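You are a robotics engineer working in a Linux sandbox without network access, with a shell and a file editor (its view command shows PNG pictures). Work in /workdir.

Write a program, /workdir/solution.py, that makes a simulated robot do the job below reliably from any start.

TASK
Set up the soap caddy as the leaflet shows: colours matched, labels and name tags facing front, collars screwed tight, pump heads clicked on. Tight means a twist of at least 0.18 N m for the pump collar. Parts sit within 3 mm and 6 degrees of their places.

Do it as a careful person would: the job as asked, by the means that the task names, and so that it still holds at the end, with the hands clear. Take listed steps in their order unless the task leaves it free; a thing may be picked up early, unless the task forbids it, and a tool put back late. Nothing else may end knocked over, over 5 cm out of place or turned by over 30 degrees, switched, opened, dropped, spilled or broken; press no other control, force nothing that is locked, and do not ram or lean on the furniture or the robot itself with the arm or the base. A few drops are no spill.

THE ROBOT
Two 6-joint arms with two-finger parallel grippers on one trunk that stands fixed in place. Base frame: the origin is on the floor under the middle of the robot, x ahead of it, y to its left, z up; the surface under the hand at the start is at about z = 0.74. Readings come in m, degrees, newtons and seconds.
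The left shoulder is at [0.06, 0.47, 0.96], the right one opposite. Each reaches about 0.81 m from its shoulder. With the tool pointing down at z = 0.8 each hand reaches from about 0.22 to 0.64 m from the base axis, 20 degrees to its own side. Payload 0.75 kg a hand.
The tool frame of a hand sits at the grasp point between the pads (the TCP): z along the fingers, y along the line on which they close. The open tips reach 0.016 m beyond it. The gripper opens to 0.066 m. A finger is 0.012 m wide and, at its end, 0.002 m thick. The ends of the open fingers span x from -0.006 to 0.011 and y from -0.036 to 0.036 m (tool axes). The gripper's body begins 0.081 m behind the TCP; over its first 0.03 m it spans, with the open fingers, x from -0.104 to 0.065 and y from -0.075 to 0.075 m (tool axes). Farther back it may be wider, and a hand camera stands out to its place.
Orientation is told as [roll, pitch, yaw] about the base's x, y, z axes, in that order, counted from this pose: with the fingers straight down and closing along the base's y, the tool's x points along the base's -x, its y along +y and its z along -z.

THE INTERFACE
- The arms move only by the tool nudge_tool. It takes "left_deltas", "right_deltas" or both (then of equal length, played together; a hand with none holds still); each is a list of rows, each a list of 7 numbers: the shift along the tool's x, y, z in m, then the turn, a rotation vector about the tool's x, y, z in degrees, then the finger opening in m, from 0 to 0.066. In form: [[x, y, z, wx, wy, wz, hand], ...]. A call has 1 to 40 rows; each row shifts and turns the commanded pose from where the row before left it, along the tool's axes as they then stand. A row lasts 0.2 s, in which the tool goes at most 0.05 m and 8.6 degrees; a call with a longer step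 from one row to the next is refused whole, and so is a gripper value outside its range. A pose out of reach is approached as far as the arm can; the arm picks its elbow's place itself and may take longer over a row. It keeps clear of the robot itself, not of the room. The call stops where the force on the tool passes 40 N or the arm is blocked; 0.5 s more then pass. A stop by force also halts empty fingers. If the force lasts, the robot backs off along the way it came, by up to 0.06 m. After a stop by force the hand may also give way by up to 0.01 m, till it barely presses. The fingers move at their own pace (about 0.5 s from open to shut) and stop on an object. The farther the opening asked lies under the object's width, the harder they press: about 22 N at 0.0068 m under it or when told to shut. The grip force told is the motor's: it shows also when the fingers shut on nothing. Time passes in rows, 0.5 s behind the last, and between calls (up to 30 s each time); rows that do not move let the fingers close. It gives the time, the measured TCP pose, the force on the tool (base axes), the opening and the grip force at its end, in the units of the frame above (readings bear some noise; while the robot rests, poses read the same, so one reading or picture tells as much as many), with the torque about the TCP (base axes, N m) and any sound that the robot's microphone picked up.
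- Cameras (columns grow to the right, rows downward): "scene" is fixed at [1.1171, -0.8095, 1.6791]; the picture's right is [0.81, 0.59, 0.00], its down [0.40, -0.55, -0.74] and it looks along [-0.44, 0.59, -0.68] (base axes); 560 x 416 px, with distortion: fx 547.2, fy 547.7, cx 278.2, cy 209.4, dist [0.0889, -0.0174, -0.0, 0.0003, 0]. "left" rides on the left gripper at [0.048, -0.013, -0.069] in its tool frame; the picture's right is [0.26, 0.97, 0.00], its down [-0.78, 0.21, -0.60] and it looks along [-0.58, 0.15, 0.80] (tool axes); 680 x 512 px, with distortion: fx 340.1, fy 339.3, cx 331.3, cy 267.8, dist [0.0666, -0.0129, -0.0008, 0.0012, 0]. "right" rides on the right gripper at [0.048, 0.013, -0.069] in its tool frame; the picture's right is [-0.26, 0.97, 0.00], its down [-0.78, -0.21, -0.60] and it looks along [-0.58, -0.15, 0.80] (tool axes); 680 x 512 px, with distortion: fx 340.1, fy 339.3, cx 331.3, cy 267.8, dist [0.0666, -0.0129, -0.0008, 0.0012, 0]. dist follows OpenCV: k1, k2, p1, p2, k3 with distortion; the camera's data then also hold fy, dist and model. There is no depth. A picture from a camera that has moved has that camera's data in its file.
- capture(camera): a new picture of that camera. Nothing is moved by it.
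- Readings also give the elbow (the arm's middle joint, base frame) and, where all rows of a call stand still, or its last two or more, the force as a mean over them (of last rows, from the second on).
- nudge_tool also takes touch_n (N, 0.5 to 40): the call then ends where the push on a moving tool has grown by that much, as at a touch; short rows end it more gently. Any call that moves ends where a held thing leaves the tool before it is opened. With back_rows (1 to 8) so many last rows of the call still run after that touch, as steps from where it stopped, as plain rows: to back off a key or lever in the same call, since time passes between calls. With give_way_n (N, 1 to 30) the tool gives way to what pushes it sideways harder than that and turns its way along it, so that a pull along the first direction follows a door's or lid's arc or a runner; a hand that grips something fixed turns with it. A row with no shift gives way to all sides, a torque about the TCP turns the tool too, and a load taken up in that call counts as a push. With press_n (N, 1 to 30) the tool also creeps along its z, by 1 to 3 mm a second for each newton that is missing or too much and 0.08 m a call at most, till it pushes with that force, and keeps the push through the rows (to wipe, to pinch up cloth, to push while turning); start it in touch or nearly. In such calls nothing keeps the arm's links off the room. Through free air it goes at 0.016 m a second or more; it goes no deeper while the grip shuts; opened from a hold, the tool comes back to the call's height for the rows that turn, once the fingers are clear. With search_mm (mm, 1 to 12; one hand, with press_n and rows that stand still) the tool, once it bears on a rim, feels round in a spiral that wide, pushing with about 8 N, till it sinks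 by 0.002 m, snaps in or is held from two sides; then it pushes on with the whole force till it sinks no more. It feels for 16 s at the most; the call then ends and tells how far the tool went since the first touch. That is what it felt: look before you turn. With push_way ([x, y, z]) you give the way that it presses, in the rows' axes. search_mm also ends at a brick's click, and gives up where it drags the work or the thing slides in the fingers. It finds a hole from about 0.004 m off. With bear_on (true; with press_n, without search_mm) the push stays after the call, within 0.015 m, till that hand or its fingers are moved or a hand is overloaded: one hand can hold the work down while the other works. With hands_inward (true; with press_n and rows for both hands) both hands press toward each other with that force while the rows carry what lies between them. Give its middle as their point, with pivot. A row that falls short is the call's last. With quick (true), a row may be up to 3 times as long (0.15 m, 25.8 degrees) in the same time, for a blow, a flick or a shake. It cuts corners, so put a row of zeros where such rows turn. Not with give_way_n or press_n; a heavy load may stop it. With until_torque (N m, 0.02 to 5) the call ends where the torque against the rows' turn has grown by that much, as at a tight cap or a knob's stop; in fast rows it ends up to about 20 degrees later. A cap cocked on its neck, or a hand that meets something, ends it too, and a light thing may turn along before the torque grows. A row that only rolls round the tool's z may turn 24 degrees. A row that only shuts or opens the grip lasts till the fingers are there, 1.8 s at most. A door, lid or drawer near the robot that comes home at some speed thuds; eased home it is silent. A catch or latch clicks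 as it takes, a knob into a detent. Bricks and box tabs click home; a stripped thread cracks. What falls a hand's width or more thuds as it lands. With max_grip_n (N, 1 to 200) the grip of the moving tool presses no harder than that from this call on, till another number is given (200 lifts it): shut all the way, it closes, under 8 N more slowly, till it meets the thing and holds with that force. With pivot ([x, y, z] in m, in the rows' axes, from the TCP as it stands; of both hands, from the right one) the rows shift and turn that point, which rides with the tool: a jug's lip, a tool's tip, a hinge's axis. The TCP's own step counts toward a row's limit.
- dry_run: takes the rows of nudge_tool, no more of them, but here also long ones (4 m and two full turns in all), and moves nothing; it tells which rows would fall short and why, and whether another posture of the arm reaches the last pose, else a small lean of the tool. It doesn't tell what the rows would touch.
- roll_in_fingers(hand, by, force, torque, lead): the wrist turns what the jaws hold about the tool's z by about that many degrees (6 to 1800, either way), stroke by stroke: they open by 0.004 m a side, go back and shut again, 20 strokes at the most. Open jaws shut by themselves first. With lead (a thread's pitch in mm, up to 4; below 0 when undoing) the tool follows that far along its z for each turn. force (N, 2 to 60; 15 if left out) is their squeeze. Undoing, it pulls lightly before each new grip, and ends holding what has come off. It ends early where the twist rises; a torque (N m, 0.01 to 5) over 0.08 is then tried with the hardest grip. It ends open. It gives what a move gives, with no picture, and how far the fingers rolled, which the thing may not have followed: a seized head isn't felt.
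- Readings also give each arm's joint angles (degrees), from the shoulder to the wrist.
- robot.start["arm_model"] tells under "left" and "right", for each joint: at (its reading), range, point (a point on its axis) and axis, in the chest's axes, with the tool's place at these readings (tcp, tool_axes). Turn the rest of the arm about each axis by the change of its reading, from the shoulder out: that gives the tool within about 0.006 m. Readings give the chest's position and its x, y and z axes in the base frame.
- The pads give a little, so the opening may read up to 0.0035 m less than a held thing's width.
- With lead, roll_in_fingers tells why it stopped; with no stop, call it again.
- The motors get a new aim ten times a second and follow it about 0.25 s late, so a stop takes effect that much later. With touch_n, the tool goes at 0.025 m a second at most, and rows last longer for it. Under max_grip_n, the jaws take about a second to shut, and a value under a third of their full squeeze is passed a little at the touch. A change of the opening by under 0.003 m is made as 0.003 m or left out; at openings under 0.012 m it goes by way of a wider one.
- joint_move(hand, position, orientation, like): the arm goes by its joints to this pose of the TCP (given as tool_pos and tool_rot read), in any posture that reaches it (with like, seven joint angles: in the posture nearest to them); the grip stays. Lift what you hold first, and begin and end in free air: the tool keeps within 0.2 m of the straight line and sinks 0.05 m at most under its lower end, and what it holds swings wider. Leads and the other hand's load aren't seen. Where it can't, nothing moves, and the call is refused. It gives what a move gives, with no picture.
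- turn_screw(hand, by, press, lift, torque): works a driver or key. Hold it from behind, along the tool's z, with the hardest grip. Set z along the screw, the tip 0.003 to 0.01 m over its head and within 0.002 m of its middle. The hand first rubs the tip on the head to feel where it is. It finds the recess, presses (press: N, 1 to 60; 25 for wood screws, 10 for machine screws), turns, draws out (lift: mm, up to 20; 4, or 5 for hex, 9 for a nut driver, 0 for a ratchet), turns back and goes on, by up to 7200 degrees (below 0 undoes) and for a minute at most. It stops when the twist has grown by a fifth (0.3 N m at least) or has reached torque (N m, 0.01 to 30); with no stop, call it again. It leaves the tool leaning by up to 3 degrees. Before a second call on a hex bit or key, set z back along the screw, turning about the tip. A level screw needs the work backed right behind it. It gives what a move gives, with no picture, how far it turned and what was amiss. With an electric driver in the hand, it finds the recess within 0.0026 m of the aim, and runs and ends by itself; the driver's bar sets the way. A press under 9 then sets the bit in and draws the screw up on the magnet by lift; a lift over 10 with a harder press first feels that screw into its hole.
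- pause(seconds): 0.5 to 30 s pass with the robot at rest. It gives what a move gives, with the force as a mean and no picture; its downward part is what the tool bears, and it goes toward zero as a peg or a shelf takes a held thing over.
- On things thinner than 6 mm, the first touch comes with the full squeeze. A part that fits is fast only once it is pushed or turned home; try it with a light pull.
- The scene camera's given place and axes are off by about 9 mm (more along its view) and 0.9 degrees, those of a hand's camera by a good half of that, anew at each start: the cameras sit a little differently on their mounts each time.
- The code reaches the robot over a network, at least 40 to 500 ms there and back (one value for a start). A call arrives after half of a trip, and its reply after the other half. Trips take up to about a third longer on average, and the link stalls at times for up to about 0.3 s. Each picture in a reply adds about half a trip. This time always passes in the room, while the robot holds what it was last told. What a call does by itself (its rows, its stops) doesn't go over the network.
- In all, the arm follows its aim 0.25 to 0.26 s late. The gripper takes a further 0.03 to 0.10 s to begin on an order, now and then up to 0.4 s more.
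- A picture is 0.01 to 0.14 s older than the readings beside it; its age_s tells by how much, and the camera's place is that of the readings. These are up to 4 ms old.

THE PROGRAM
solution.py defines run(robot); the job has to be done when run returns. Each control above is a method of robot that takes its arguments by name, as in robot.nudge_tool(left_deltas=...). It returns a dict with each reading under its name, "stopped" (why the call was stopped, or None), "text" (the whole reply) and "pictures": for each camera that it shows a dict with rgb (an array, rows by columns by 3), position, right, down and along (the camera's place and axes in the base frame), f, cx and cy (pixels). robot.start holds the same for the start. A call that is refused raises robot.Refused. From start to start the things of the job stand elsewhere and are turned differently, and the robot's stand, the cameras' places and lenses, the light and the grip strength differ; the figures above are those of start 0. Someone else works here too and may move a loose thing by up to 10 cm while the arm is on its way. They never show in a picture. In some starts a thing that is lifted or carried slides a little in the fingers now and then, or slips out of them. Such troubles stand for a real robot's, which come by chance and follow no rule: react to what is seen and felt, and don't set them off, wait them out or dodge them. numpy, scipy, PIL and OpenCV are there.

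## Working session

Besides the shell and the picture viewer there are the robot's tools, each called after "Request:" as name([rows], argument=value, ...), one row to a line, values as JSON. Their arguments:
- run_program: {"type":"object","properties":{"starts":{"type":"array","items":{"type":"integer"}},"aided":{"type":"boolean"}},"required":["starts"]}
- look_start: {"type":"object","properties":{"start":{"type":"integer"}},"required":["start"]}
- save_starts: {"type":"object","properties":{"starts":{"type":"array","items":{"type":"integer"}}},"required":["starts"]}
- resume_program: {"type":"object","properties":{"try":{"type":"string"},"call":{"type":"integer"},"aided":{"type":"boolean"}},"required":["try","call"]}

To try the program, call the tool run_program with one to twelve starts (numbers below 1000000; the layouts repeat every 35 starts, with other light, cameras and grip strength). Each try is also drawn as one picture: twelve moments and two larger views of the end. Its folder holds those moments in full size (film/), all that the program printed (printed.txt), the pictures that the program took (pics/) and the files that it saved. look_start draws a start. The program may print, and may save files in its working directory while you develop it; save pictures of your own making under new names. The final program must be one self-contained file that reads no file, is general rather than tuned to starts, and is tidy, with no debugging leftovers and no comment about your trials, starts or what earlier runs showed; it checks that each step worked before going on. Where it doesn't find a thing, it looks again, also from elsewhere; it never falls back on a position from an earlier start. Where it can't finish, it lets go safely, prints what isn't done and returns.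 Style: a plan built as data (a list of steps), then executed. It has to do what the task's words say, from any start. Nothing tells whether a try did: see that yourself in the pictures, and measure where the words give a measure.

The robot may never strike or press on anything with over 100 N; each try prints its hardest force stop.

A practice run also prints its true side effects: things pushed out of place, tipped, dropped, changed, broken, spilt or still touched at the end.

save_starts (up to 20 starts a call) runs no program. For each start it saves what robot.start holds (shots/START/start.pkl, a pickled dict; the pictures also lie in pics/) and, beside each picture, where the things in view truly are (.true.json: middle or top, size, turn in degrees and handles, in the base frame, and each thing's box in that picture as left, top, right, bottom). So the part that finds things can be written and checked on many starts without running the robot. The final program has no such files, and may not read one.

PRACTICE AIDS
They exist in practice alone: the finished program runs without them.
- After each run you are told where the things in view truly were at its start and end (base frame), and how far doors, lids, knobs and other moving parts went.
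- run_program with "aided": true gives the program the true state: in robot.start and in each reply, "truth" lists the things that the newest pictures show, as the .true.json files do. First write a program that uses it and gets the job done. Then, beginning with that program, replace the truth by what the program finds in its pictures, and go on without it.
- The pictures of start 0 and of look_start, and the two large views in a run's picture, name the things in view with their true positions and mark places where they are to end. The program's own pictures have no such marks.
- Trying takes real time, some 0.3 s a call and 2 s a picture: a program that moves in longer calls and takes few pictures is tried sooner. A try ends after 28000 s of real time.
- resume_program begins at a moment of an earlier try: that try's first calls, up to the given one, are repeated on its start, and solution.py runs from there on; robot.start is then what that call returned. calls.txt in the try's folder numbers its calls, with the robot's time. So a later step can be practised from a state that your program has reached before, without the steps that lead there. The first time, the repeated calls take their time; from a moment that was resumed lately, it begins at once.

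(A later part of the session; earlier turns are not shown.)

```bash
cd /workdir && cat dev/h_cell.py dev/i_find.py
```

```text
# ---------------------------------------------------------------------- the table and what is on it

PARKED = joints_for(pose((330, 0, 110), TOOL_DOWN))[0]


class Thing(Body):
    """A part of the kit. It is lost while its place is not known, and missed by pictures that should show it."""

    def __init__(self, belief, kind, local, doubt, colour=None):
        super().__init__(belief, None, local, doubt, SHAPES[kind], TONES.get(colour or kind))
        self.kind, self.colour, self.missed = kind, colour, 0
        self.lost = self.is_fast = False

    def __str__(self):
        return f"{self.colour} {self.kind}" if self.colour else self.kind


def flat(shift, turn):
    """The doubt of something that stands on a level surface."""
    return spread((shift, shift, 0.05), (0.05, 0.05, turn))


class Cell:
    """The robot, the kit, and looking at the kit."""

    def __init__(self, robot, kit):
        """kit: the pose of the world's frame in the robot's base frame, roughly."""
        self.robot, self.belief = robot, Belief()
        self.stand = Body(self.belief, None, inverse(kit), spread(0, 0))
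        self.stand.loosen(spread((14, 14, 3), (0.2, 0.2, 0.9)), kit[:3, 3])
        self.arms = {side: Arm(robot, self.belief, self.stand, side) for side in SIGN}
        for side, arm in self.arms.items():
            arm.other = self.arms["left" if side == "right" else "right"]
        self.things = [Thing(self.belief, kind, frame, spread(*doubt)) for kind, frame, doubt in FIXTURES]
        for kind, colour in LOOSE_PARTS:
            self.things.append(Thing(self.belief, kind, np.eye(4), spread(0, 0), colour))
            self.things[-1].lost = True
        self.caddy, = self.all("caddy")

    def all(self, kind, colour=None):
        return [thing for thing in self.things if thing.kind == kind and colour in (None, thing.colour)]

    def ground(self, x, y):
        """The height of the surface at a spot."""
        return TRAY_FLOOR * any((np.abs(carry(inverse(tray.frame), (x, y, 0))[:2]) < TRAY_HALF).all()
                                for tray in self.all("tray"))

    def spots(self, xs, ys):
        return [upright(x, y, self.ground(x, y)) for x in xs for y in ys]

    def shot(self, arm):
        view = View(self.robot.capture(camera=arm.side)["pictures"][arm.side])
        return Shot(view, arm.camera, [(arm.tool, 1.0), (arm.other.tool, 2.0), (arm.other.palm, 4.0)], self.things)

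    def fit(self, shot, things):
        """Fit things to a picture, first those whose places are well known, then the others one by one.
        Returns how well each that should show there matches."""
        doubts = {thing: thing.doubt_against(thing.parent) for thing in things
                  if thing.kind != "holder" and not thing.lost and shot.may_show(thing) and len(shot.outline(thing)) >= 12}
        known = [thing for thing in doubts if doubts[thing] < 1.3]
        matches = self.fit_together(shot, known, 0.6 if known and known[0].doubt_against(shot.camera) > 6 else 0.45)
        for thing in sorted(doubts, key=doubts.get):
            if thing not in matches and (doubts[thing] < 3 or shot.share_shown(thing) > 0.55):
                matches.update(self.fit_together(shot, [thing], 0.45 if doubts[thing] < 3 else 0.65))
        for thing, match in matches.items():
            if match > 0.5:
                thing.missed = 0
            elif match < 0.3 and (thing.kind, thing.colour) in LOOSE_PARTS and shot.share_shown(thing) > 0.6:
                thing.missed += 1
        return matches

    def fit_together(self, shot, things, least):
        kept, matches = self.belief.keep(), {}
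        while things:
            matches.update(settle(self.belief, shot, things))
            worst = min(matches[thing] for thing in things)
            if worst > least:
                break
            self.belief.restore(kept)
            things = [thing for thing in things if matches[thing] > min(least, worst + 0.15)]
        return matches

    def look(self, arm, things=None):
        self.last_shot = self.shot(arm)
        return self.fit(self.last_shot, self.things if things is None else things)

    def room(self, arm=None, without=(), later=()):
        """What is in an arm's way: the things, and the other arm where it is and will later be."""
        things = [thing for thing in self.things if thing not in without
                  and not any(thing.rides_on(each.tool) for each in self.arms.values())]
        if arm is None:
            return Room(things)
        balls = arm.other.balls(np.array([arm.other.joints, *later])).reshape(-1, 4)
        tips = np.r_[carry(arm.other.frame, FINGERTIP), 25]
        return Room(things, np.vstack([balls[balls[:, 3] > 7], tips]) + [0, 0, 0, 8])

    def travel(self, arm, joints, later=()):
        """Take an arm to joint angles by a clear route. The other arm makes way if it stands in that
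        route, or where the arm will be later."""
        room = self.room(arm)
        is_free = Room([], room.balls).gaps(arm.balls(np.array([joints, *later]))).min() > 0
        path = route(arm, room, joints) if is_free or arm.other.held else None
        if path is None and not arm.other.held:
            self.park(arm.other)
            path = route(arm, self.room(arm), joints)
        if path is None:
            raise Trouble(f"no clear route for the {arm.side} arm")
        arm.fly(path)

    def park(self, arm):
        path = route(arm, self.room(arm), PARKED)
        if path is None:
            raise Trouble(f"the {arm.side} arm cannot get out of the way")
        arm.fly(path)

    def viewpoint(self, arm, point, distance, rise, across=(), later=(), spare=15.0):
        """Joint angles from which an arm's camera sees a point, as near as may be to a distance and an
        angle of rise, and square to the lines in across; None if there are none. spare: how near the
        point the line of sight may pass through things."""
        grid = np.array(list(itertools.product(distance * np.array([0.8, 1, 1.25, 1.6]), range(10, 90, 11),
                                               range(0, 360, 20), range(0, 360, 45))))
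        far, up, around, roll = grid.T
        axes = Rotation.from_euler("ZYZ", np.c_[around, -90 - up, roll], degrees=True).as_matrix() @ about("x", -8)
        back = np.c_[np.cos(np.radians(around)), np.sin(np.radians(around)), np.tan(np.radians(up))]
        cameras = np.tile(np.eye(4), (len(grid), 1, 1))
        cameras[:, :3, :3], cameras[:, :3, 3] = axes, point + far[:, None] * unit(back)
        joints, costs = arm.solve(cameras @ inverse(arm.camera.local))
        costs += 6 * np.log(far / distance) ** 2 + ((up - rise) / 20) ** 2 + 0.15 * ((joints - arm.joints) ** 2).sum(1)
        costs += 5 * sum((unit(back) @ unit(line)) ** 2 for line in across)
        order = np.argsort(costs)[:np.isfinite(costs).sum()]
        room, screens = self.room(arm, later=later), self.room(arm, [thing for thing in self.things if thing.lost], later)
        for batch in np.array_split(order, len(order) // 60 + 1) if len(order) else ():
            sight = point + np.linspace(spare, far[batch] - 20, 20).T[..., None] * unit(back[batch])[:, None]
            clear = (room.gaps(arm.balls(joints[batch]), 100.0) > arm.berth + 1) & \
                (screens.gaps(np.concatenate([sight, np.zeros(sight.shape[:2] + (1,))], -1)) > 0)
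            if clear.any():
                return joints[batch[clear.argmax()]]
        return None


# ---------------------------------------------------------------------- finding things

TABLE_HEIGHT, DOUBTFUL = 740.0, 2
SCANNED_YAWS = {"caddy": range(-60, 61, 6), "bottle": range(-45, 45, 15), "tag": range(-90, 90, 15),
                "clip": range(0, 360, 15), "head": range(0, 360, 15), "collar": [0]}
LOOKOUTS = [(50, -290), (50, 290), (30, 0)] + [(x, y) for x in (180, -40) for y in (-400, -140, 140, 400)]
Print = namedtuple("Print", "x half_width heights plain_heights contrast faces")
PRINTED = {"bottle": Print(25.0, 12, (49, 88), (40, 96), 0.22, 4), "tag": Print(2.0, 15, (26, 28), (21, 33), 0.12, 2)}


class NotFound(Exception):
    """Something was searched for in vain."""


def square(half, pitch):
    """Points on a level grid about the origin."""
    line = np.arange(pitch / 2 - half, half, pitch)
    return np.stack(np.meshgrid(line, line, [0.0]), -1).reshape(-1, 3)


def scan(shot, body, centre, offsets, yaws, blur=2.0):
    """Try an upright body at offsets from a centre. Returns the best share of its outline on edges, and the pose."""
    best = (0.0, None)
    for yaw in yaws:
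        outline = shot.whole_outline(body, upright(*centre, yaw), max(body.shape.radius / 8, 4))
        if len(outline) > 5:
            pixels = shot.view.project(outline.seen + (offsets @ shot.camera.frame[:3, :3])[:, None])
            scores = outline.scores(pixels, blur) / len(outline)
            if scores.max() > best[0]:
                best = (scores.max(), upright(*(centre + offsets[scores.argmax()]), yaw))
    return best


def find_kit(picture):
    """The pose of the kit in the robot's base frame, from its two trays in the scene's picture; or None."""
    belief, view = Belief(), View(picture)
    shot = Shot(view, Body(belief, None, view.stated, spread(6, 0.6)))
    shape = Shape([[carry(frame, ring) for ring in SHAPES["tray"].solids[0]] for kind, frame, _ in FIXTURES[:2]])
    trays = Body(belief, None, np.eye(4), flat(40, 3), shape, TONES["tray"])
    trays.local = scan(shot, trays, np.array([520, 0, TABLE_HEIGHT]), square(260, 6.5), range(-15, 16, 3))[1]
    adjust(belief, shot, [trays], (4, 3, 2, 1.4, 1))
    return trays.frame if shot.outline(trays).match() > 0.4 else None


def print_contrast(shot, thing, frame):
    """How much brighter the front face is where its print belongs than where it is plain; 0 if not in view."""
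    x, half, *strips, _, _ = PRINTED[thing.kind]
    frame = inverse(shot.camera.frame) @ frame
    points = carry(frame, [[(x, y, z) for y in np.linspace(-half, half, 15) for z in heights] for heights in strips])
    pixels = shot.view.project(points)
    clear = (shot.view.shows(pixels) & unscreened(points.reshape(-1, 3), shot.screens(thing)).reshape(2, -1)).all(0)
    if clear.mean() < 0.5 or unit(points[0, 0]) @ frame[:3, 0] > -0.2:
        return 0.0
    return np.subtract(*sample(shot.view.tones, pixels)[:, clear, 0].mean(1))


class Finder(Cell):
    """Finding where things stand."""

    @property
    def missing(self):
        return [thing for thing in self.things if thing.lost and thing.kind != "holder"]

    def nearest_arm(self, point):
        """The arm to look at a point with: a free one if there is one."""
        return min(self.arms.values(), key=lambda arm: size(arm.shoulder.frame[:3, 3] - point) + 1e3 * bool(arm.held))

    def locate(self, thing):
        """Look at a thing from one side after another, ever less sure of its place; then search for it."""
        middle, sights = carry(thing.frame, thing.shape.middle), []
        arm = self.nearest_arm(middle)
        for attempt, arm in enumerate((arm, arm, arm.other)):
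            joints = self.viewpoint(arm, middle, 130 + thing.shape.radius, 60, sights[-1:], spare=thing.shape.radius)
            if joints is not None and not arm.held:
                arm.opening = OPEN
                self.travel(arm, joints)
                if self.look(arm).get(thing, 0) > 0.6:
                    return
                sights.append(middle - arm.camera.frame[:3, 3])
                thing.loosen(flat(3 * (attempt + 1), 4 * (attempt + 1)))
        thing.lost, thing.missed = True, 0
        self.find_lost(middle[:2])

    def review(self):
        """Make sure of the things that pictures have cast doubt on."""
        for thing in self.things:
            if thing.missed >= DOUBTFUL and not thing.lost and not any(arm.held is thing for arm in self.arms.values()):
                print('   review', thing)
                self.locate(thing)
        self.find_lost()

    def find_lost(self, near=None):
        """Search the table, from a spot on if one is given, till nothing is missing."""
        spots = LOOKOUTS if near is None else [near] + sorted(LOOKOUTS, key=lambda spot: size(spot - near))
        for spot in spots:
            if self.missing:
                self.survey(spot)
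        if self.missing:
            raise NotFound("not found: " + ", ".join(map(str, self.missing)))

    def survey(self, spot):
        """Look at a spot of the table from several sides, and seek the lost things in these pictures."""
        point, shots = np.r_[spot, 15.0], []
        arm = self.nearest_arm(point)
        try:
            for distance, rise, across in ((330, 70, []), (260, 55, [(0, 1, 0)]), (260, 60, [(1, 0, 0)])):
                joints = self.viewpoint(arm, point, distance, rise, across, spare=140)
                if joints is not None:
                    arm.opening = 0.0 if arm.held else OPEN
                    self.travel(arm, joints)
                    self.look(arm)
                    shots.append(self.last_shot.frozen())
            absent = set()
            for thing in self.missing:
                if str(thing) not in absent and not self.seek(thing, point, shots):
                    absent.add(str(thing))
            dbg_survey(self, shots)
        finally:
            if shots:
                self.belief.drop_from(shots[0].camera)

    def seek(self, thing, point, shots):
        """Scan pictures for a thing about a point, and test the likeliest poses in all of them."""
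        room = self.room(without=self.missing + self.all("tray") + self.all("holder"))
        kept, best = self.belief.keep(), (0.6, None)
        for shot in shots:
            hits = []
            for centre in point + square(180, 90):
                centre[2], offsets = self.ground(*centre[:2]), square(45, 3)
                offsets = offsets[room.gaps(np.c_[centre + offsets + 12 * UP, np.full(len(offsets), 8)][:, None]) > 0]
                if len(offsets) and (centre - shot.camera.frame[:3, 3]) @ shot.camera.frame[:3, 2] > 120:
                    hits.append(scan(shot, thing, centre, offsets, SCANNED_YAWS[thing.kind]))
            for score, frame in sorted(hits, key=lambda hit: -hit[0])[:4]:
                if score > 0.2:
                    match = self.test(thing, frame, shots)
                    print('      hit', thing, round(score, 2), round(match, 2), thing.frame[:3, 3], round(yaw_of(thing.frame)))
                    if match > best[0]:
                        best = (match, self.belief.keep())
                    self.belief.restore(kept)
            if best[0] > 0.75:
                break
        if best[1]:
            self.belief.restore(best[1])
            thing.loosen(flat(1.5, 2))
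            if thing.kind in PRINTED:
                self.face_front(thing, shots)
        return not thing.lost

    def test(self, thing, frame, shots):
        """Put a thing at a pose, fit it to the pictures that show it, and tell how well they bear it out."""
        frame[2, 3] = self.ground(*frame[:2, 3])
        thing.put(None, frame, flat(3, 6))
        thing.lost = False
        shots = [shot for shot in shots if shot.may_show(thing) and shot.share_shown(thing) > 0.5]
        for shot in shots:
            self.fit_together(shot, [thing], 0.0)
        outlines = [shot.outline(thing) for shot in shots]
        return sum(outline.match() * len(outline) for outline in outlines) / (sum(map(len, outlines)) + 8)

    def face_front(self, thing, shots):
        """Of a thing's like faces, make that one its front which has the print."""
        mark = PRINTED[thing.kind]
        frames = [thing.local @ upright(0, 0, 0, 360 * k / mark.faces) for k in range(mark.faces)]
        contrasts = [max(print_contrast(shot, thing, frame) for shot in shots) for frame in frames]
        print('      print', thing, np.array(contrasts))
        if max(contrasts) > contrasts[0] + mark.contrast:
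            thing.local = frames[np.argmax(contrasts)]
```

```bash
cd /workdir && cat dev/j_holds.py dev/e_parts.py
```

```text
# ---------------------------------------------------------------------- choosing an arm and a hold

ALL_ROUND = range(0, 360, 15)
GRIPS = {
    "pocket": [((0, y, CADDY_TOP), ALL_ROUND, 0.0, 19, 0) for y in (-7, 0, 7)],
    "head top": [((0, 0, 21), ALL_ROUND, 0.0, -1, 0)],
    "tag": [((0, 0, 30), (0, 180), 44.0, 4, 0), ((0, 0, 30), (90, 270), 4.2, 4, 0)],
    "bottle": [((0, 0, 112.5), ALL_ROUND, 23.4, 3, 0)],
    "pump": [((0, 0, 122), ALL_ROUND, 13.2, 4, 0)],
    "collar": [((0, 0, 9), ALL_ROUND, 31.0, 4, 0)],
    "clip": [((0, 0, 8), (0, 180), 21.8, 3, 0), ((-1.5, 0, 8), (32, 135, 148, 160, 200, 212, 225, 328), 25.5, 4, 3)],
    "head": [((0, 0, 9), [a + b for a in (0, 180) for b in range(-45, 46, 15)], 23.6, 4, 0)],
}
HOVER, APPROACH, RELAY_COST, PASS_COST = 35.0, 60.0, 2.0, 3.5
STROKE_STEP, STROKE_OPENING, CADDY_GYRATION = 5, 42.0, 68.0
Hold = namedtuple("Hold", "tool point width opening cost")
Leg = namedtuple("Leg", "arm hold site cost passes", defaults=((),))


class Site(namedtuple("Site", "base seat way")):
    """A thing's pose on a base (or in the world), and the straight way by which it leaves, in its own axes."""

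    @property
    def frame(self):
        return self.base.frame @ self.seat if self.base else self.seat


def hold_at(point, axes, width, depth, cost):
    """A hold in a thing's frame: the point between the pads lies at a depth behind the fingers' tips."""
    return Hold(pose(point - axes @ (FINGERTIP - depth * UP), axes), np.array(point), width,
                min(width + 18, 60) if width else 0, cost)


HOLDS = {kind: [hold_at(point, leaning(lean, azimuth, camera_up), width, depth, cost + (lean / 60) ** 2)
                for point, azimuths, width, depth, cost in grips
                for azimuth, lean, camera_up in itertools.product(azimuths, range(0, 73, 6), (False, True))]
         for kind, grips in GRIPS.items()}
PASSING_HOLDS = [hold_at((0, 0, 18) - axes[:, 2] * (0, 14, 10), axes, 4.2, 4, 0)
                 for axes in (leaning(lean, 90, False) for lean in range(90, 271, 30))]


def hold_costs(arm, room, holds, sites, checked=True):
    """What it costs an arm to have a thing at each site with each hold; endless where it can't."""
    stops = np.array([[site.frame, site.frame @ pose(site.way), raised(site.frame, HOVER)] for site in sites])
    joints, costs = arm.solve(stops[:, None] @ np.array([hold.tool for hold in holds])[:, None])
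    twist = np.ptp(joints, axis=2).max(-1)
    costs = np.where(twist < 1.2, costs.max(-1) + 0.5 * twist ** 2, np.inf) + [hold.cost for hold in holds]
    openings = np.array([hold.opening for hold in holds])
    for opening in set(openings) if checked else ():
        pairs = np.argwhere(np.isfinite(costs) & (openings == opening))
        for batch in np.array_split(pairs, len(pairs) // 500 + 1) if len(pairs) else ():
            gaps = room.gaps(arm.balls(joints[tuple(batch.T)][:, :2].reshape(-1, 6), opening), enough=1.0)
            costs[tuple(batch[gaps.reshape(-1, 2).min(1) < 0].T)] = np.inf
    return costs


def usable(holds, costs, most):
    """The holds that can be used and their costs; of those that differ in azimuth alone, the cheapest few."""
    counts, picks = Counter(), []
    for k in np.argsort(costs)[:np.isfinite(costs).sum()]:
        sort = (holds[k].width, *holds[k].tool[2, :3].round(2))
        counts[sort] += 1
        picks += [k] * (counts[sort] <= most)
    return [holds[k] for k in picks], costs[picks]


def best_legs(choices, room, sites, checked=True):
    """For each site the cheapest leg, out of choices of an arm, its holds and what they cost elsewhere."""
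    legs = [Leg(None, None, site, np.inf) for site in sites]
    for arm, holds, elsewhere in choices:
        if holds:
            for k, costs in enumerate(hold_costs(arm, room, holds, sites, checked) + elsewhere):
                if costs.min() < legs[k].cost:
                    legs[k] = Leg(arm, holds[costs.argmin()], sites[k], costs.min())
    return legs


def plan_carry(arms, room, holds, source, goals, rests):
    """The first leg of the best way from the source to one of the goals, directly or by one of the rests
    where the thing can be put down and taken anew. Its cost is endless if there is no way."""
    fetch = [(arm, holds, hold_costs(arm, room, holds, [source])[0]) for arm in arms]
    direct = best_legs([(arm, *usable(holds, costs, 24)) for arm, _, costs in fetch], room, goals)
    best = min(direct, key=lambda leg: leg.cost)
    if best.cost < RELAY_COST + 2:
        return best
    fetch = [(arm, *usable(holds, costs, 2)) for arm, _, costs in fetch]
    bring = [(arm, *usable(holds, hold_costs(arm, room, holds, goals[:1])[0], 2)) for arm in arms]
    rests = rests()
    hopes = [sum(leg.cost for leg in legs) + RELAY_COST
             for legs in zip(best_legs(fetch, room, rests, False), best_legs(bring, room, rests, False))] if rests else []
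    order = [k for k in np.argsort(hopes) if np.isfinite(hopes[k])]
    while order and hopes[order[0]] < best.cost - 0.3:
        sites, order = [rests[k] for k in order[:60]], order[60:]
        for first, second in zip(best_legs(fetch, room, sites), best_legs(bring, room, sites)):
            if first.cost + second.cost + RELAY_COST < best.cost:
                best = first._replace(cost=first.cost + second.cost + RELAY_COST)
    return best


def easiest(arms, room, kind, site):
    return best_legs([(arm, HOLDS[kind], 0) for arm in arms], room, [site])[0]


def plan_passes(first, last):
    """The leg on which a tag goes from one leg's arm and hold to another's, from hand to hand in the air."""
    if not (first.arm and last.arm):
        return Leg(None, None, last.site, np.inf)

    def crowding(holds):
        ways = np.array([hold.tool[:3, 2] for hold in (first.hold, *holds, last.hold)])
        return (ways[1:] * ways[:-1]).sum(1).max()

    others = min(itertools.product(PASSING_HOLDS, repeat=1 if first.arm is last.arm else 2), key=crowding)
    return Leg(first.arm, first.hold, last.site, first.cost + last.cost + PASS_COST, (*others, last.hold))


def plan_meeting(giver, room, hold):
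    """The joint angles at which an arm best offers what it has, for the other arm to take with a hold; or None."""
    taker, chance, count = giver.other, np.random.default_rng(0), 6000
    middle = (giver.shoulder.frame[1, 3] + taker.shoulder.frame[1, 3]) / 2
    frames = np.tile(np.eye(4), (count, 1, 1))
    frames[:, :3, :3] = Rotation.from_quat(chance.normal(size=(count, 4))).as_matrix()
    frames[:, :3, 3] = chance.uniform((-30, middle - 60, 130), (60, middle + 60, 230), (count, 3))
    (giving, costs), (taking, more) = [
        arm.solve(frames[:, None] @ np.array([tool, tool @ pose(-APPROACH * UP)]))
        for arm, tool in ((giver, inverse(giver.held.local)), (taker, hold.tool))]
    costs = costs.max(1) + more.max(1) + 0.05 * ((giving[:, 0] - giver.joints) ** 2).sum(1)
    costs += 2 * (np.ptp(giving, axis=1).max(1) + np.ptp(taking, axis=1).max(1))
    for k in np.argsort(costs)[:np.isfinite(costs).sum()]:
        hands = giver.balls(giving[k], giver.hold.opening), taker.balls(taking[k], hold.opening)
        if room.gaps(np.array(hands)).min() > 20 and Room([], hands[0][0]).gaps(hands[1]).min() > 0:
            return giving[k, 0]
    return None


def free_spots(room, kind, frames):
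    """Sites at those of the frames where a thing stands free, however it is turned."""
    reach = np.linalg.norm(SHAPES[kind].start[:, :2], axis=1).max()
    skin = np.vstack([circle(radius, z)[::2] for radius in (reach, reach / 2, 0)
                      for z in np.arange(9, SHAPES[kind].start[:, 2].max() + 25, 14)])
    gaps = room.gaps(np.array([np.c_[carry(frame, skin), np.full(len(skin), 8.5)] for frame in frames]))
    return [Site(None, frame @ upright(0, 0, 0, yaw), 25 * UP) for frame, gap in zip(frames, gaps) if gap > 0
            for yaw in range(0, 360, 30)]


def plan_stroke(arms, room, centre):
    """The arm and the tool poses, STROKE_STEP apart, for the longest easy clockwise turn of a collar."""
    best, count = (0, None, None), 360 // STROKE_STEP
    for arm, lean, camera_up in itertools.product(arms, range(0, 61, 6), (False, True)):
        tools = np.array([pose(centre + 8 * UP - axes @ (FINGERTIP - 4 * UP), axes) for axes in (
            leaning(lean, -STROKE_STEP * k, camera_up) for k in range(count))])
        joints, costs = arm.solve(tools)
        costs = np.maximum(costs, arm.solve(raised(tools, HOVER))[1])
        able = np.isfinite(costs)
        if able.any():
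            costs[able] += np.where(room.gaps(arm.balls(joints[able], STROKE_OPENING), enough=2.0) > 0, 0, np.inf)
        costs[np.abs(joints - np.roll(joints, 1, axis=0)).max(1) > 0.3] = np.inf
        for first in np.flatnonzero(np.isfinite(costs)):
            span = (first + np.arange(count // 2 + 1)) % count
            span = span[np.isfinite(costs[span].cumsum())]
            worth = (len(span) - 1) / (1 + 0.5 * costs[span].mean() + (lean / 60) ** 2)
            if worth > best[0]:
                best = (worth, arm, pose(-centre) @ tools[span])
    return best[1:]


def pocket_holds():
    """The holds in which shut fingers fit into a pocket, each with how far they may go from there toward
    its walls at -x and -y, and toward those at +x and +y."""
    blades = np.vstack([np.linspace(*solid, 60).reshape(-1, 3) for solid in fingers(0, [BLADE]).solids])
    holds = []
    for hold in HOLDS["pocket"]:
        inside = carry(hold.tool, blades)
        inside = inside[inside[:, 2] < CADDY_TOP, :2]
        if np.abs(inside).max() < POCKET_HALF - 2.5 and tilt_of(hold.tool) > 131:
            holds.append((hold, -POCKET_HALF - inside.min(0), POCKET_HALF - inside.max(0)))
    return holds


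def pulls_toward(caddy, target):
    """Pulls at the caddy's pockets: how far off the target each leaves it, the pocket and the pull in the
    caddy's axes, the walls that the fingers bear on, and the caddy's pose after it."""
    wanted = step_between(np.eye(4), inverse(caddy.frame) @ target)[[0, 1, 5]] * [1, 1, CADDY_GYRATION]
    for pocket in np.array([(POCKET_X, y) for y in (-PITCH, 0, PITCH)]):
        walls = np.zeros(2)
        for _ in range(3):
            x, y = pocket + POCKET_HALF * walls
            effect = np.linalg.pinv([[1, 0, -y / CADDY_GYRATION], [0, 1, x / CADDY_GYRATION]])
            pull = np.linalg.lstsq(effect, wanted, rcond=None)[0]
            walls = np.sign(pull) * (np.abs(unit(pull)) > 0.4)
        for share in (1, 0.75, 0.55, 0.4, 0.25):
            step = share * effect @ pull
            end = caddy.frame @ upright(*step[:2], 0, np.degrees(step[2] / CADDY_GYRATION))
            if abs(step[2]) < 0.35 * CADDY_GYRATION:
                yield size(wanted - step), pocket, share * pull, walls, upright(*end[:2, 3], 0, yaw_of(end))


def plan_pull(arms, room, caddy, target):
    """The best pull of the caddy toward a pose: its leg, the fingers' way to the pocket's wall, the pull
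    from there, and the caddy's pose after it."""
    rim = skin_of("caddy", np.eye(4), 4.0)
    rim, holds, best = rim[np.abs(rim[:, 2] - 8) < 2], pocket_holds(), (np.inf,)

    def clearance(frame):
        return room.gaps(np.c_[carry(frame, rim), np.zeros(len(rim))][None])[0]

    for left_over, pocket, pull, walls, end in sorted(pulls_toward(caddy, target), key=lambda option: option[0]):
        if left_over < best[0] and clearance(end) > min(2, clearance(caddy.frame)):
            site = Site(caddy, upright(*pocket, 0), np.r_[pull + 12 * walls, 0])
            leg = best_legs([(arm, [hold for hold, _, _ in holds], 0) for arm in arms], room, [site])[0]
            if left_over + 2 * leg.cost < best[0]:
                slack = next(np.where(walls > 0, high, low) * abs(walls) for hold, low, high in holds if hold is leg.hold)
                best = (left_over + 2 * leg.cost, leg, np.r_[slack, 0], np.r_[pull, 0], end)
    if not np.isfinite(best[0]):
        raise Trouble("the caddy is out of reach")
    return best[1:]


# ---------------------------------------------------------------------- the kit

COLOURS = ("teal", "orange", "purple")
TONES = {"teal": unit([0, -1, 0.1]), "orange": unit([0, 0.8, -0.6]), "purple": unit([0, 0.3, 0.95]),
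         "caddy": unit([0, 0.75, -0.65]), "tray": unit([0, 0.75, -0.65]), "head": -BRIGHT}
PITCH, POCKET_X, POCKET_HALF, SLOT_X, CADDY_TOP = 72.0, -10.0, 25.4, 35.1, 34.0
TRAY_HALF, TRAY_FLOOR, BOTTLE_TOP = (150.0, 135.0), 4.0, 119.0
FIXTURES = [("tray", upright(50, y, 0), ((0.3, 0.3, 0.05), 0.05)) for y in (-290, 290)] + [
    ("leaflet", np.eye(4), ((2, 2, 0.05), (0.05, 0.05, 0.5))),
    ("rack", upright(-62, 290, 0), ((0.5, 0.5, 0.05), (0.05, 0.05, 0.2))),
    *[("pump", upright(-62, 290 + y, 8), ((1.5, 1.5, 0.2), (1, 1, 0))) for y in (-PITCH, 0, PITCH)]]
LOOSE_PARTS = [("caddy", None), *itertools.product(("bottle", "tag", "clip"), COLOURS),
               *itertools.product(("head", "collar", "holder"), [None] * 3)]


def kit_shapes():
    slab = box(-45.2, 45.2, -112.2, 112.2, 0, CADDY_TOP)
    holes = [ring for y in (-PITCH, 0, PITCH) for ring in (
        rounded(POCKET_HALF, POCKET_HALF, 6.1, CADDY_TOP, POCKET_X, y),
        box(SLOT_X - 2.2, SLOT_X + 2.2, y - 22.3, y + 22.3, 0, CADDY_TOP)[1])]
    label = np.array([(25, 16.8, 92.3), (25, -16.8, 92.3), (25, -16.8, 44.8), (25, 16.8, 44.8)])
    nozzle = [circle(radius, x)[:, [2, 0, 1]] + [0, 0, z] for radius, x, z in ((5.3, 8, 16.9), (3.05, 39.5, 14.2))]
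    prong = np.array([(5.3, 10.9), (-8.4, 10.9), (-11.3, 9.8), (-7.3, 7.15), (6.5, 7.15)])
    corner = np.array([(11.6, 6), (5.3, 10.9), (6.5, 7.15)])
    sheet = [np.array([(x, 210.3, z), (x - 2, 210.3, z), (x - 2, -210.3, z), (x, -210.3, z)])
             for x, z in ((-99.5, 4.4), (-251.3, 265.1))]
    return {
        "caddy": Shape([slab], [(slab[1], 1)] + [(ring, -1) for ring in holes]),
        "tray": Shape([[rounded(*TRAY_HALF, 11.8, z) for z in (0, 9.8)]]),
        "rack": Shape([box(-17.1, 17.1, -112.2, 112.2, 114.4, 118.4)], creases=True),
        "holder": Shape([box(-4, 4, -24, 24, 0, 12)]),
        "leaflet": Shape([sheet]),
        "bottle": Shape([[rounded(25, 25, 9.5, 0), rounded(25, 25, 9.5, 97.9), circle(13, 105)],
                         turned((11.7, 103), (11.7, BOTTLE_TOP))], [(circle(9.6, BOTTLE_TOP), -1), (label, 1)]),
        "tag": Shape([box(-2, 2, -22, 22, 0, 36)], creases=True),
        "pump": Shape([turned((12.1, 111.5), (12.1, 113.1)), turned((6.6, 113.1), (6.6, 128.5)),
                       turned((3.9, 128.5), (3.9, 142), (3.1, 143)), turned((2, 70), (8, 83.4), (8, 111.5)),
                       turned((2, 0), (2, 70))], [(circle(12.1, 113.1), 0)]),
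        "collar": Shape([turned((15.8, 0), (15.8, 14.8), (15.1, 16))], [(circle(6.5, 16), 0), (circle(15.1, 16), 0)]),
        "head": Shape([turned((11.8, 0), (11.8, 16)), turned((13, 16), (13, 18.9), (11, 21)), nozzle]),
        "clip": Shape([prism(piece[::way] * [1, way], 0, 12) for piece in (prong, corner) for way in (1, -1)]
                      + [prism([(11.6, 6), (6.5, 7.15), (6.5, -7.15), (11.6, -6)], 0, 12),
                         box(10.6, 24.7, -3.6, 3.6, 0, 12)]),
    }


SHAPES = kit_shapes()


def block(half_x, half_y, low, high, radius=0.0, x=0.0, y=0.0, slope=0.0):
    """An upright block with rounded sides, as its frame, its half sizes and the sides' radius."""
    return (pose((x, y, 0), about("y", slope)) @ upright(0, 0, (low + high) / 2),
            np.array([half_x, half_y, (high - low) / 2]), radius)


def rod(radius, low, high):
    return block(radius, radius, low, high, radius)


BULK = {
    "caddy": [block(45.2, 112.2, 0, CADDY_TOP)],
    "tray": [block(150, 135, -20, TRAY_FLOOR)] + [rim for way in (1, -1) for rim in (
        block(2, 135, 0, 10, x=148 * way), block(150, 2, 0, 10, y=133 * way))],
    "holder": [block(6, 26, 0, 12)],
    "rack": [block(17.1, 112.2, 0, 118.4)],
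    "leaflet": [block(5, 213, 0, 309, x=-98, slope=-30.2)],
    "bottle": [block(25, 25, 0, 101, 6), rod(12, 101, BOTTLE_TOP)],
    "tag": [block(2.1, 22, 0, 36)],
    "pump": [rod(2, 0, 70), rod(8, 70, 111.5), rod(12.1, 111.5, 113.1), rod(6.6, 113.1, 128.5), rod(3.9, 128.5, 143)],
    "collar": [rod(15.8, 0, 16)],
    "head": [rod(13, 0, 21), block(15, 4.5, 11, 21, x=25)],
    "clip": [block(11.5, 10.9, 0, 12), block(7, 3.6, 0, 12, x=17.7)],
}
```

```bash
cd /workdir && cat dev/f_arm.py dev/g_room.py
```

```text
# ---------------------------------------------------------------------- moving a soft arm

class Trouble(Exception):
    """A step did not go as it should."""


def between(start, end, share):
    return shifted(start, share * step_between(start, end))


def straight(poses, pace):
    """Poses along straight lines from the first pose through the others, about pace millimetres apart."""
    path = []
    for start, end in zip(poses, poses[1:]):
        step = step_between(start, end)
        count = int(max(size(step[:3]), 200 * size(step[3:])) / pace) + 1
        path += [between(start, end, (k + 1) / count) for k in range(count)]


class Arm:
    """One arm. Its joints trail their aims by an amount that depends on the way they last moved, so
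    every aim is set ahead by that lag, and the lag is learnt from the readings."""

    LAG = np.radians([[0.1, 0.65, 0.55, 0.12, 0.25, 0.12], [-0.1, -0.35, 0.1, -0.12, -0.1, -0.12]])
    STIFFNESS = np.array([80.0, 220.0, 200.0, 50.0, 50.0, 10.0]) * 1000

    def __init__(self, robot, belief, stand, side):
        self.robot, self.side = robot, side
        self.other = self.held = self.hold = self.free_spot = None
        self.reply, self.joints = robot.start, read_joints(side, robot.start)
        self.aim, self.ways, self.learnt = self.joints, np.zeros(6, int), np.zeros((2, 6))
        self.opening, self.width = OPEN, 1000 * robot.start[side + "_gripper_width"]
        self.shoulder = Body(belief, stand, shoulder_of(side), spread(6, 0.5))
        self.linkage = Linkage(belief, self.shoulder, self.joints)
        self.tool = Body(belief, self.linkage, np.eye(4), spread(1, 0.3), fingers(self.width))
        self.palm = Body(belief, self.tool, np.eye(4), np.zeros((0, 0)), PALM)
        view = View(robot.start["pictures"][side])
        stated = inverse(read_tool(side, robot.start)) @ view.stated
        self.camera = Body(belief, self.tool, fit_mount(view, stated, self.width)[0], spread(0.2, 0.06))

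    @property
    def frame(self):
        return self.tool.frame

    @property
    def berth(self):
        """How far the arm should keep from things on its way: the farther, the less sure its own place is."""
        return 12 + 1.5 * self.tool.doubt_against(None)

    def solve(self, tools):
        """The joint readings at which the tool truly has these poses, and what they cost."""
        true, span = joints_for(inverse(self.shoulder.frame) @ tools @ inverse(self.tool.local))
        joints = true
        for _ in range(2):
            joints = joints + true - self.linkage.true_joints(joints)
        return joints, strain(joints, span)

    def balls(self, joints, opening=None):
        """Balls that cover the arm and what it holds, for rows of joint angles."""
        frames = [self.shoulder.frame @ frame for frame in chain(self.linkage.true_joints(joints))]
        hand = hand_balls(self.width if opening is None else opening)
        if self.held and opening is None:
            skin = skin_of(self.held.kind, self.held.local)
            hand = np.vstack([hand, np.c_[skin, np.full(len(skin), 2.0)]])
        parts = [(frames[1], [(x, 0, 0, 58) for x in (180, 240, 300)]),
                 (frames[2], [(x, 0, 0, 42) for x in range(60, 301, 30)]), (frames[6] @ self.tool.local, hand)]
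        return np.concatenate([np.concatenate([
            np.array(balls)[:, :3] @ frame[:, :3, :3].transpose(0, 2, 1) + frame[:, None, :3, 3],
            np.tile(np.array(balls)[:, 3:], (len(joints), 1, 1))], -1) for frame, balls in parts], 1)

    def lag(self, joints, ways):
        """How far each joint rests from its aim after moving down (way 0) or up (way 1)."""
        frames = chain(joints)
        heading = frames[0][:3, 0]
        load = heading @ (0.006 * frames[2] + 0.0105 * frames[4] + 0.004 * frames[6])[:3, 3]
        lag = self.LAG + self.learnt
        lag[:, 1] += np.radians([0.16, 0.1]) * load
        return lag[ways, np.arange(6)]

    def learn(self, miss, gain):
        miss = np.clip(miss, -0.012, 0.012)
        self.learnt[self.ways, np.arange(6)] += gain * miss
        self.learnt[1 - self.ways, np.arange(6)] += 0.4 * gain * miss
        self.learnt = np.clip(self.learnt, -0.02, 0.02)

    def note(self, reply):
        for arm in (self, self.other):
            arm.reply, arm.width = reply, 1000 * reply[arm.side + "_gripper_width"]
            arm.tool.shape = fingers(arm.width)
            arm.joints = read_joints(arm.side, reply)
            arm.linkage.moved_to(arm.joints)

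    def check(self, may_stop=False):
        """Raise if the last call lost what is held, or ended early when it should not."""
        cut_short = self.reply["stopped"] or "out of reach" in self.reply["text"]
        if cut_short:
            self.aim = self.joints
        if self.held and not self.opening and self.width < 0.4 * self.hold.width:
            raise Trouble(f"the {self.held} slipped out of the fingers")
        if cut_short and not may_stop:
            raise Trouble(f"the {self.side} arm was held up: {self.reply['stopped'] or 'out of reach'}")
        return not cut_short

    def send(self, aims, still=0, **options):
        """Play aims of the joints as rows of the tool; False if a stop that was asked for came."""
        rows, last = [], chain(self.aim)[6]
        for aim in aims:
            target = chain(aim)[6]
            step = step_between(np.eye(4), inverse(last) @ target)
            count = int(max(size(step[:3]) / 48, np.degrees(size(step[3:])) / 8.4)) + 1
            start = last
            for k in range(count):
                now = between(start, target, (k + 1) / count)
                step = step_between(np.eye(4), inverse(last) @ now)
                rows.append(np.r_[step[:3] / 1000, np.degrees(step[3:]), self.opening / 1000].tolist())
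                last = now
        rows += [[0.0] * 6 + [self.opening / 1000]] * still
        self.aim = aims[-1] if aims else self.aim
        for first in range(0, len(rows), 40):
            self.note(self.robot.nudge_tool(**{self.side + "_deltas": rows[first:first + 40]}, **options))
            if not self.check(may_stop="until_torque" in options):
                return False
        return True

    def follow(self, path, exact=True, free=True, start=None, **options):
        """Move through joint angles. If exact, a joint that reverses first takes up its play.
        free: nothing is touched, so that what is missed at the end is lag."""
        aims, last, moved = [], self.joints if start is None else start, np.zeros(6, bool)
        self.asked = path[-1]
        for joints in path:
            if (joints < LIMITS[0]).any() or (joints > LIMITS[1]).any() or np.abs(joints - last).max() > 0.5:
                raise Trouble(f"the {self.side} arm cannot go that way")
            moving = np.abs(joints - last) > np.radians(0.01)
            ways = np.where(moving, joints > last, self.ways).astype(int)
            lag = self.lag(joints, ways)
            if exact and (ways != self.ways)[:3].any():
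                aims.append(last - lag)
            aims.append(joints - lag)
            last, self.ways, moved = np.where(moving, joints, last), ways, moved | moving
        arrived = self.send(aims, still=int(exact), **options)
        if arrived and free:
            self.learn((self.joints - path[-1]) * moved, 0.6)
        return arrived

    def fly(self, path):
        """Follow a route through free air, and remember where it ends as a spot to come back to."""
        self.free_spot = None
        self.follow(path, exact=False)
        self.free_spot = carry(self.frame, FINGERTIP)

    def back_out(self):
        """Draw the hand back to where it came from, or else lift it."""
        shift = 30 * UP if self.free_spot is None else self.free_spot - carry(self.frame, FINGERTIP)
        if size(shift) > 3:
            self.line(pose(shift) @ self.frame, pace=8, free=False)

    def miss(self, target, point):
        """The step that would bring the tool to a pose, about a point of the tool."""
        return step_between(self.frame @ pose(point), target @ pose(point))

    def line(self, *targets, pace=20.0, **options):
        """Move the tool along straight lines, by about pace millimetres a row."""
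        return self.follow(list(self.solve(straight([self.frame, *targets], pace))[0]), **options)

    def reach(self, target, within, point=FINGERTIP):
        """Go straight to a pose nearby, and correct what is missed."""
        for _ in range(3):
            self.line(target, pace=6)
            if size(self.miss(target, point)[:3]) < within:
                return

    def glide(self, *targets, pace=2.0):
        """Go on slowly in touch with something: from the pose last asked for, not from the one reached."""
        start = self.shoulder.frame @ chain(self.linkage.true_joints(self.asked))[6] @ self.tool.local
        self.follow(list(self.solve(straight([start, *targets], pace))[0]), free=False, start=self.asked)

    def grip(self, opening, **options):
        self.opening = float(opening)
        self.send([], still=1, **options)

    def aim_at(self, aim):
        """Give the joints an absolute aim nearby: it is met more exactly than the end of a row."""
        if np.abs(aim - self.joints).max() > 0.35:
            raise Trouble(f"the {self.side} arm is far from where it should be")
        tool, sign = shoulder_of(self.side) @ chain(aim)[6], SIGN[self.side]
        try:
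            reply = self.robot.joint_move(
                hand=self.side, position=(tool[:3, 3] / 1000).tolist(),
                orientation=Rotation.from_matrix(tool[:3, :3] @ TOOL_DOWN).as_euler("xyz", degrees=True).tolist(),
                like=np.insert(np.degrees(aim) * [sign, 1, 1, sign, 1, sign], 2, 0).tolist())
        except self.robot.Refused:
            self.send([aim], still=1)
        else:
            self.aim = aim
            self.note(reply)
            self.check()

    def relax(self):
        """Aim at where the arm is, so that it presses on nothing."""
        self.aim_at(self.joints - self.lag(self.joints, np.zeros(6, int)) / 2
                    - self.lag(self.joints, np.ones(6, int)) / 2)

    def twist(self):
        """The torque against a clockwise turn about the vertical, from the last joint: it has the least friction."""
        axis = read_tool(self.side, self.reply)[:3, 2]
        return self.reply[self.side + "_moment"] @ axis / axis[2]

    def give(self, joints, force, point):
        """How far the joints yield when a point of the tool pushes with a force (world axes)."""
        frames = chain(joints)
        force = self.shoulder.frame[:3, :3].T @ force
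        return jacobian(frames).T @ np.r_[force, np.cross(frames[6][:3, :3] @ point, force)] / self.STIFFNESS

    def press(self, target, force=np.zeros(3), point=FINGERTIP):
        """Go on to a pose, so as to push there with a force."""
        joints = self.solve(target)[0]
        self.aim_at(joints - self.lag(joints, self.ways) + self.give(joints, force, point))

    def shove(self, target, point):
        """Go straight to a pose against friction, pushing the harder along the way the more the tool trails."""
        start, way, force = self.frame, self.miss(target, point)[:3], 7.0
        count = int(size(way) / 10) + 1
        self.ways = (self.solve(target)[0] > self.joints).astype(int)
        for k in range(1, count + 5):
            goal = between(start, target, min(k / count, 1))
            joints, last = self.solve(goal)[0], self.aim
            aim = joints - self.lag(joints, self.ways) + self.give(joints, force * unit(way), point)
            self.send([last + share * (aim - last) for share in (0.33, 0.67, 1)], still=1)
            behind = self.miss(goal, point)[:3] @ unit(way)
            if k >= count and behind < 2:
                return
            force = np.clip(force + 0.5 * behind, 0, 20)


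# ---------------------------------------------------------------------- keeping clear of things

SURROUNDINGS = [block(900, 900, -100, 0), block(900, 200, 0, 65, y=645), block(900, 200, 0, 65, y=-645),
                block(200, 900, 0, 65, x=450), block(200, 900, 0, 65, x=-440)]
RAISE_HAND = np.radians([0, -1, 0, 0, 1, 0])


def skin_of(kind, frame, spacing=14.0):
    """Points all over the bulk of a thing."""
    points = []
    for centre, half, radius in BULK[kind]:
        grid = np.stack(np.meshgrid(*[np.linspace(-h, h, int(2 * h / spacing) + 2) for h in half]), -1).reshape(-1, 3)
        grid = grid[(np.abs(grid) > half - 1e-6).any(1)]
        core = np.clip(grid[:, :2], radius - half[:2], half[:2] - radius)
        grid[:, :2] = core + radius * unit(grid[:, :2] - core)
        points.append(carry(frame @ centre, grid))
    return np.vstack(points)


class Room:
    """The table and the things on it as blocks, and balls that stand for an arm. A lost thing may be anywhere."""

    def __init__(self, things, balls=np.zeros((0, 4))):
        blocks = SURROUNDINGS + [(thing.frame @ centre, half, radius) for thing in things if not thing.lost
                                 for centre, half, radius in BULK[thing.kind]]
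        lost = [thing for thing in things if thing.lost and thing.kind != "holder"]
        heights = [thing.shape.start[:, 2].max() + (TRAY_FLOOR if thing.lost else thing.frame[2, 3])
                   for thing in things if thing in lost or any(map(thing.rides_on, lost))]
        blocks += [block(900, 900, 0, max(heights))] if heights else []
        self.blocks = [(inverse(frame), half, radius) for frame, half, radius in blocks]
        self.middles = np.array([frame[:3, 3] for frame, _, _ in blocks])
        self.extents = np.array([np.abs(frame[:3, :3]) @ half for frame, half, _ in blocks])
        self.balls = balls

    def gaps(self, balls, enough=30.0):
        """How far each set of balls (..., ball, 4) keeps from everything; no more is told than enough."""
        flat = balls.reshape(-1, 4)
        gaps = np.full(len(flat), enough)
        low, high = (flat[:, :3] - flat[:, 3:] - enough).T.copy(), (flat[:, :3] + flat[:, 3:] + enough).T.copy()
        for (back, half, radius), middle, extent in zip(self.blocks, self.middles, self.extents):
            near = np.flatnonzero(low[2] < middle[2] + extent[2])
            for axis in (1, 0):
                near = near[(low[axis, near] < (middle + extent)[axis]) & (high[axis, near] > (middle - extent)[axis])]
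            if len(near):
                beyond = np.abs(carry(back, flat[near, :3])) - half
                side = beyond[:, :2] + radius
                side = np.hypot(*np.maximum(side, 0).T) + np.minimum(side.max(1), 0) - radius
                gap = np.hypot(np.maximum(side, 0), np.maximum(beyond[:, 2], 0))
                gap += np.minimum(np.maximum(side, beyond[:, 2]), 0)
                gaps[near] = np.minimum(gaps[near], gap - flat[near, 3])
        if len(self.balls):
            apart = cdist(flat[:, :3], self.balls[:, :3]) - self.balls[:, 3]
            gaps = np.minimum(gaps, apart.min(1) - flat[:, 3])
        return gaps.reshape(balls.shape[:-1]).min(-1)


def eased(waypoints, pace=1.0):
    """Joint angles, row by row, along straight legs that start and end gently."""
    rows = []
    for start, end in zip(waypoints, waypoints[1:]):
        tools = chain(start + np.linspace(0, 1, 9)[:, None] * (end - start))[6]
        length = np.linalg.norm(np.diff(tools[:, :3, 3], axis=0), axis=1).sum()
        count = int(max(length / 28, np.degrees(np.abs(end - start)).max() / 6.5) / pace) + 2
        share = np.arange(1, count + 1) / count
        rows += list(start + (share - 0.1 * np.sin(2 * np.pi * share))[:, None] * (end - start))
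    return np.array(rows)


def route(arm, room, end):
    """Joint angles that lead an arm, with what it holds, clear of the room to other angles; or None."""
    start = arm.joints
    needed = min(arm.berth, room.gaps(arm.balls(np.array([start, end])), arm.berth + 2).min() - 1.5)
    lifts = sorted(itertools.product((0, 5, 10, 18, 28), repeat=2), key=sum)
    ways = [[start + a * RAISE_HAND] * (a > 0) + [end + b * RAISE_HAND] * (b > 0) for a, b in lifts]
    chance = np.random.default_rng(0)
    for _ in range(60):
        middle = (start + end) / 2 + 15 * RAISE_HAND + np.radians([15, 15, 15, 25, 20, 0]) * chance.normal(size=6)
        ways.append([start + chance.uniform(0, 12) * RAISE_HAND, middle, end + chance.uniform(0, 12) * RAISE_HAND])
    for vias in ways:
        if all((via > LIMITS[0] + 0.1).all() and (via < LIMITS[1] - 0.1).all() for via in vias):
            if all(room.gaps(arm.balls(eased([start, *vias, end], pace)), max(needed, 0) + 1).min() > needed
                   for pace in (2.0, 0.3)):
                return list(eased([start, *vias, end]))
    return None
```

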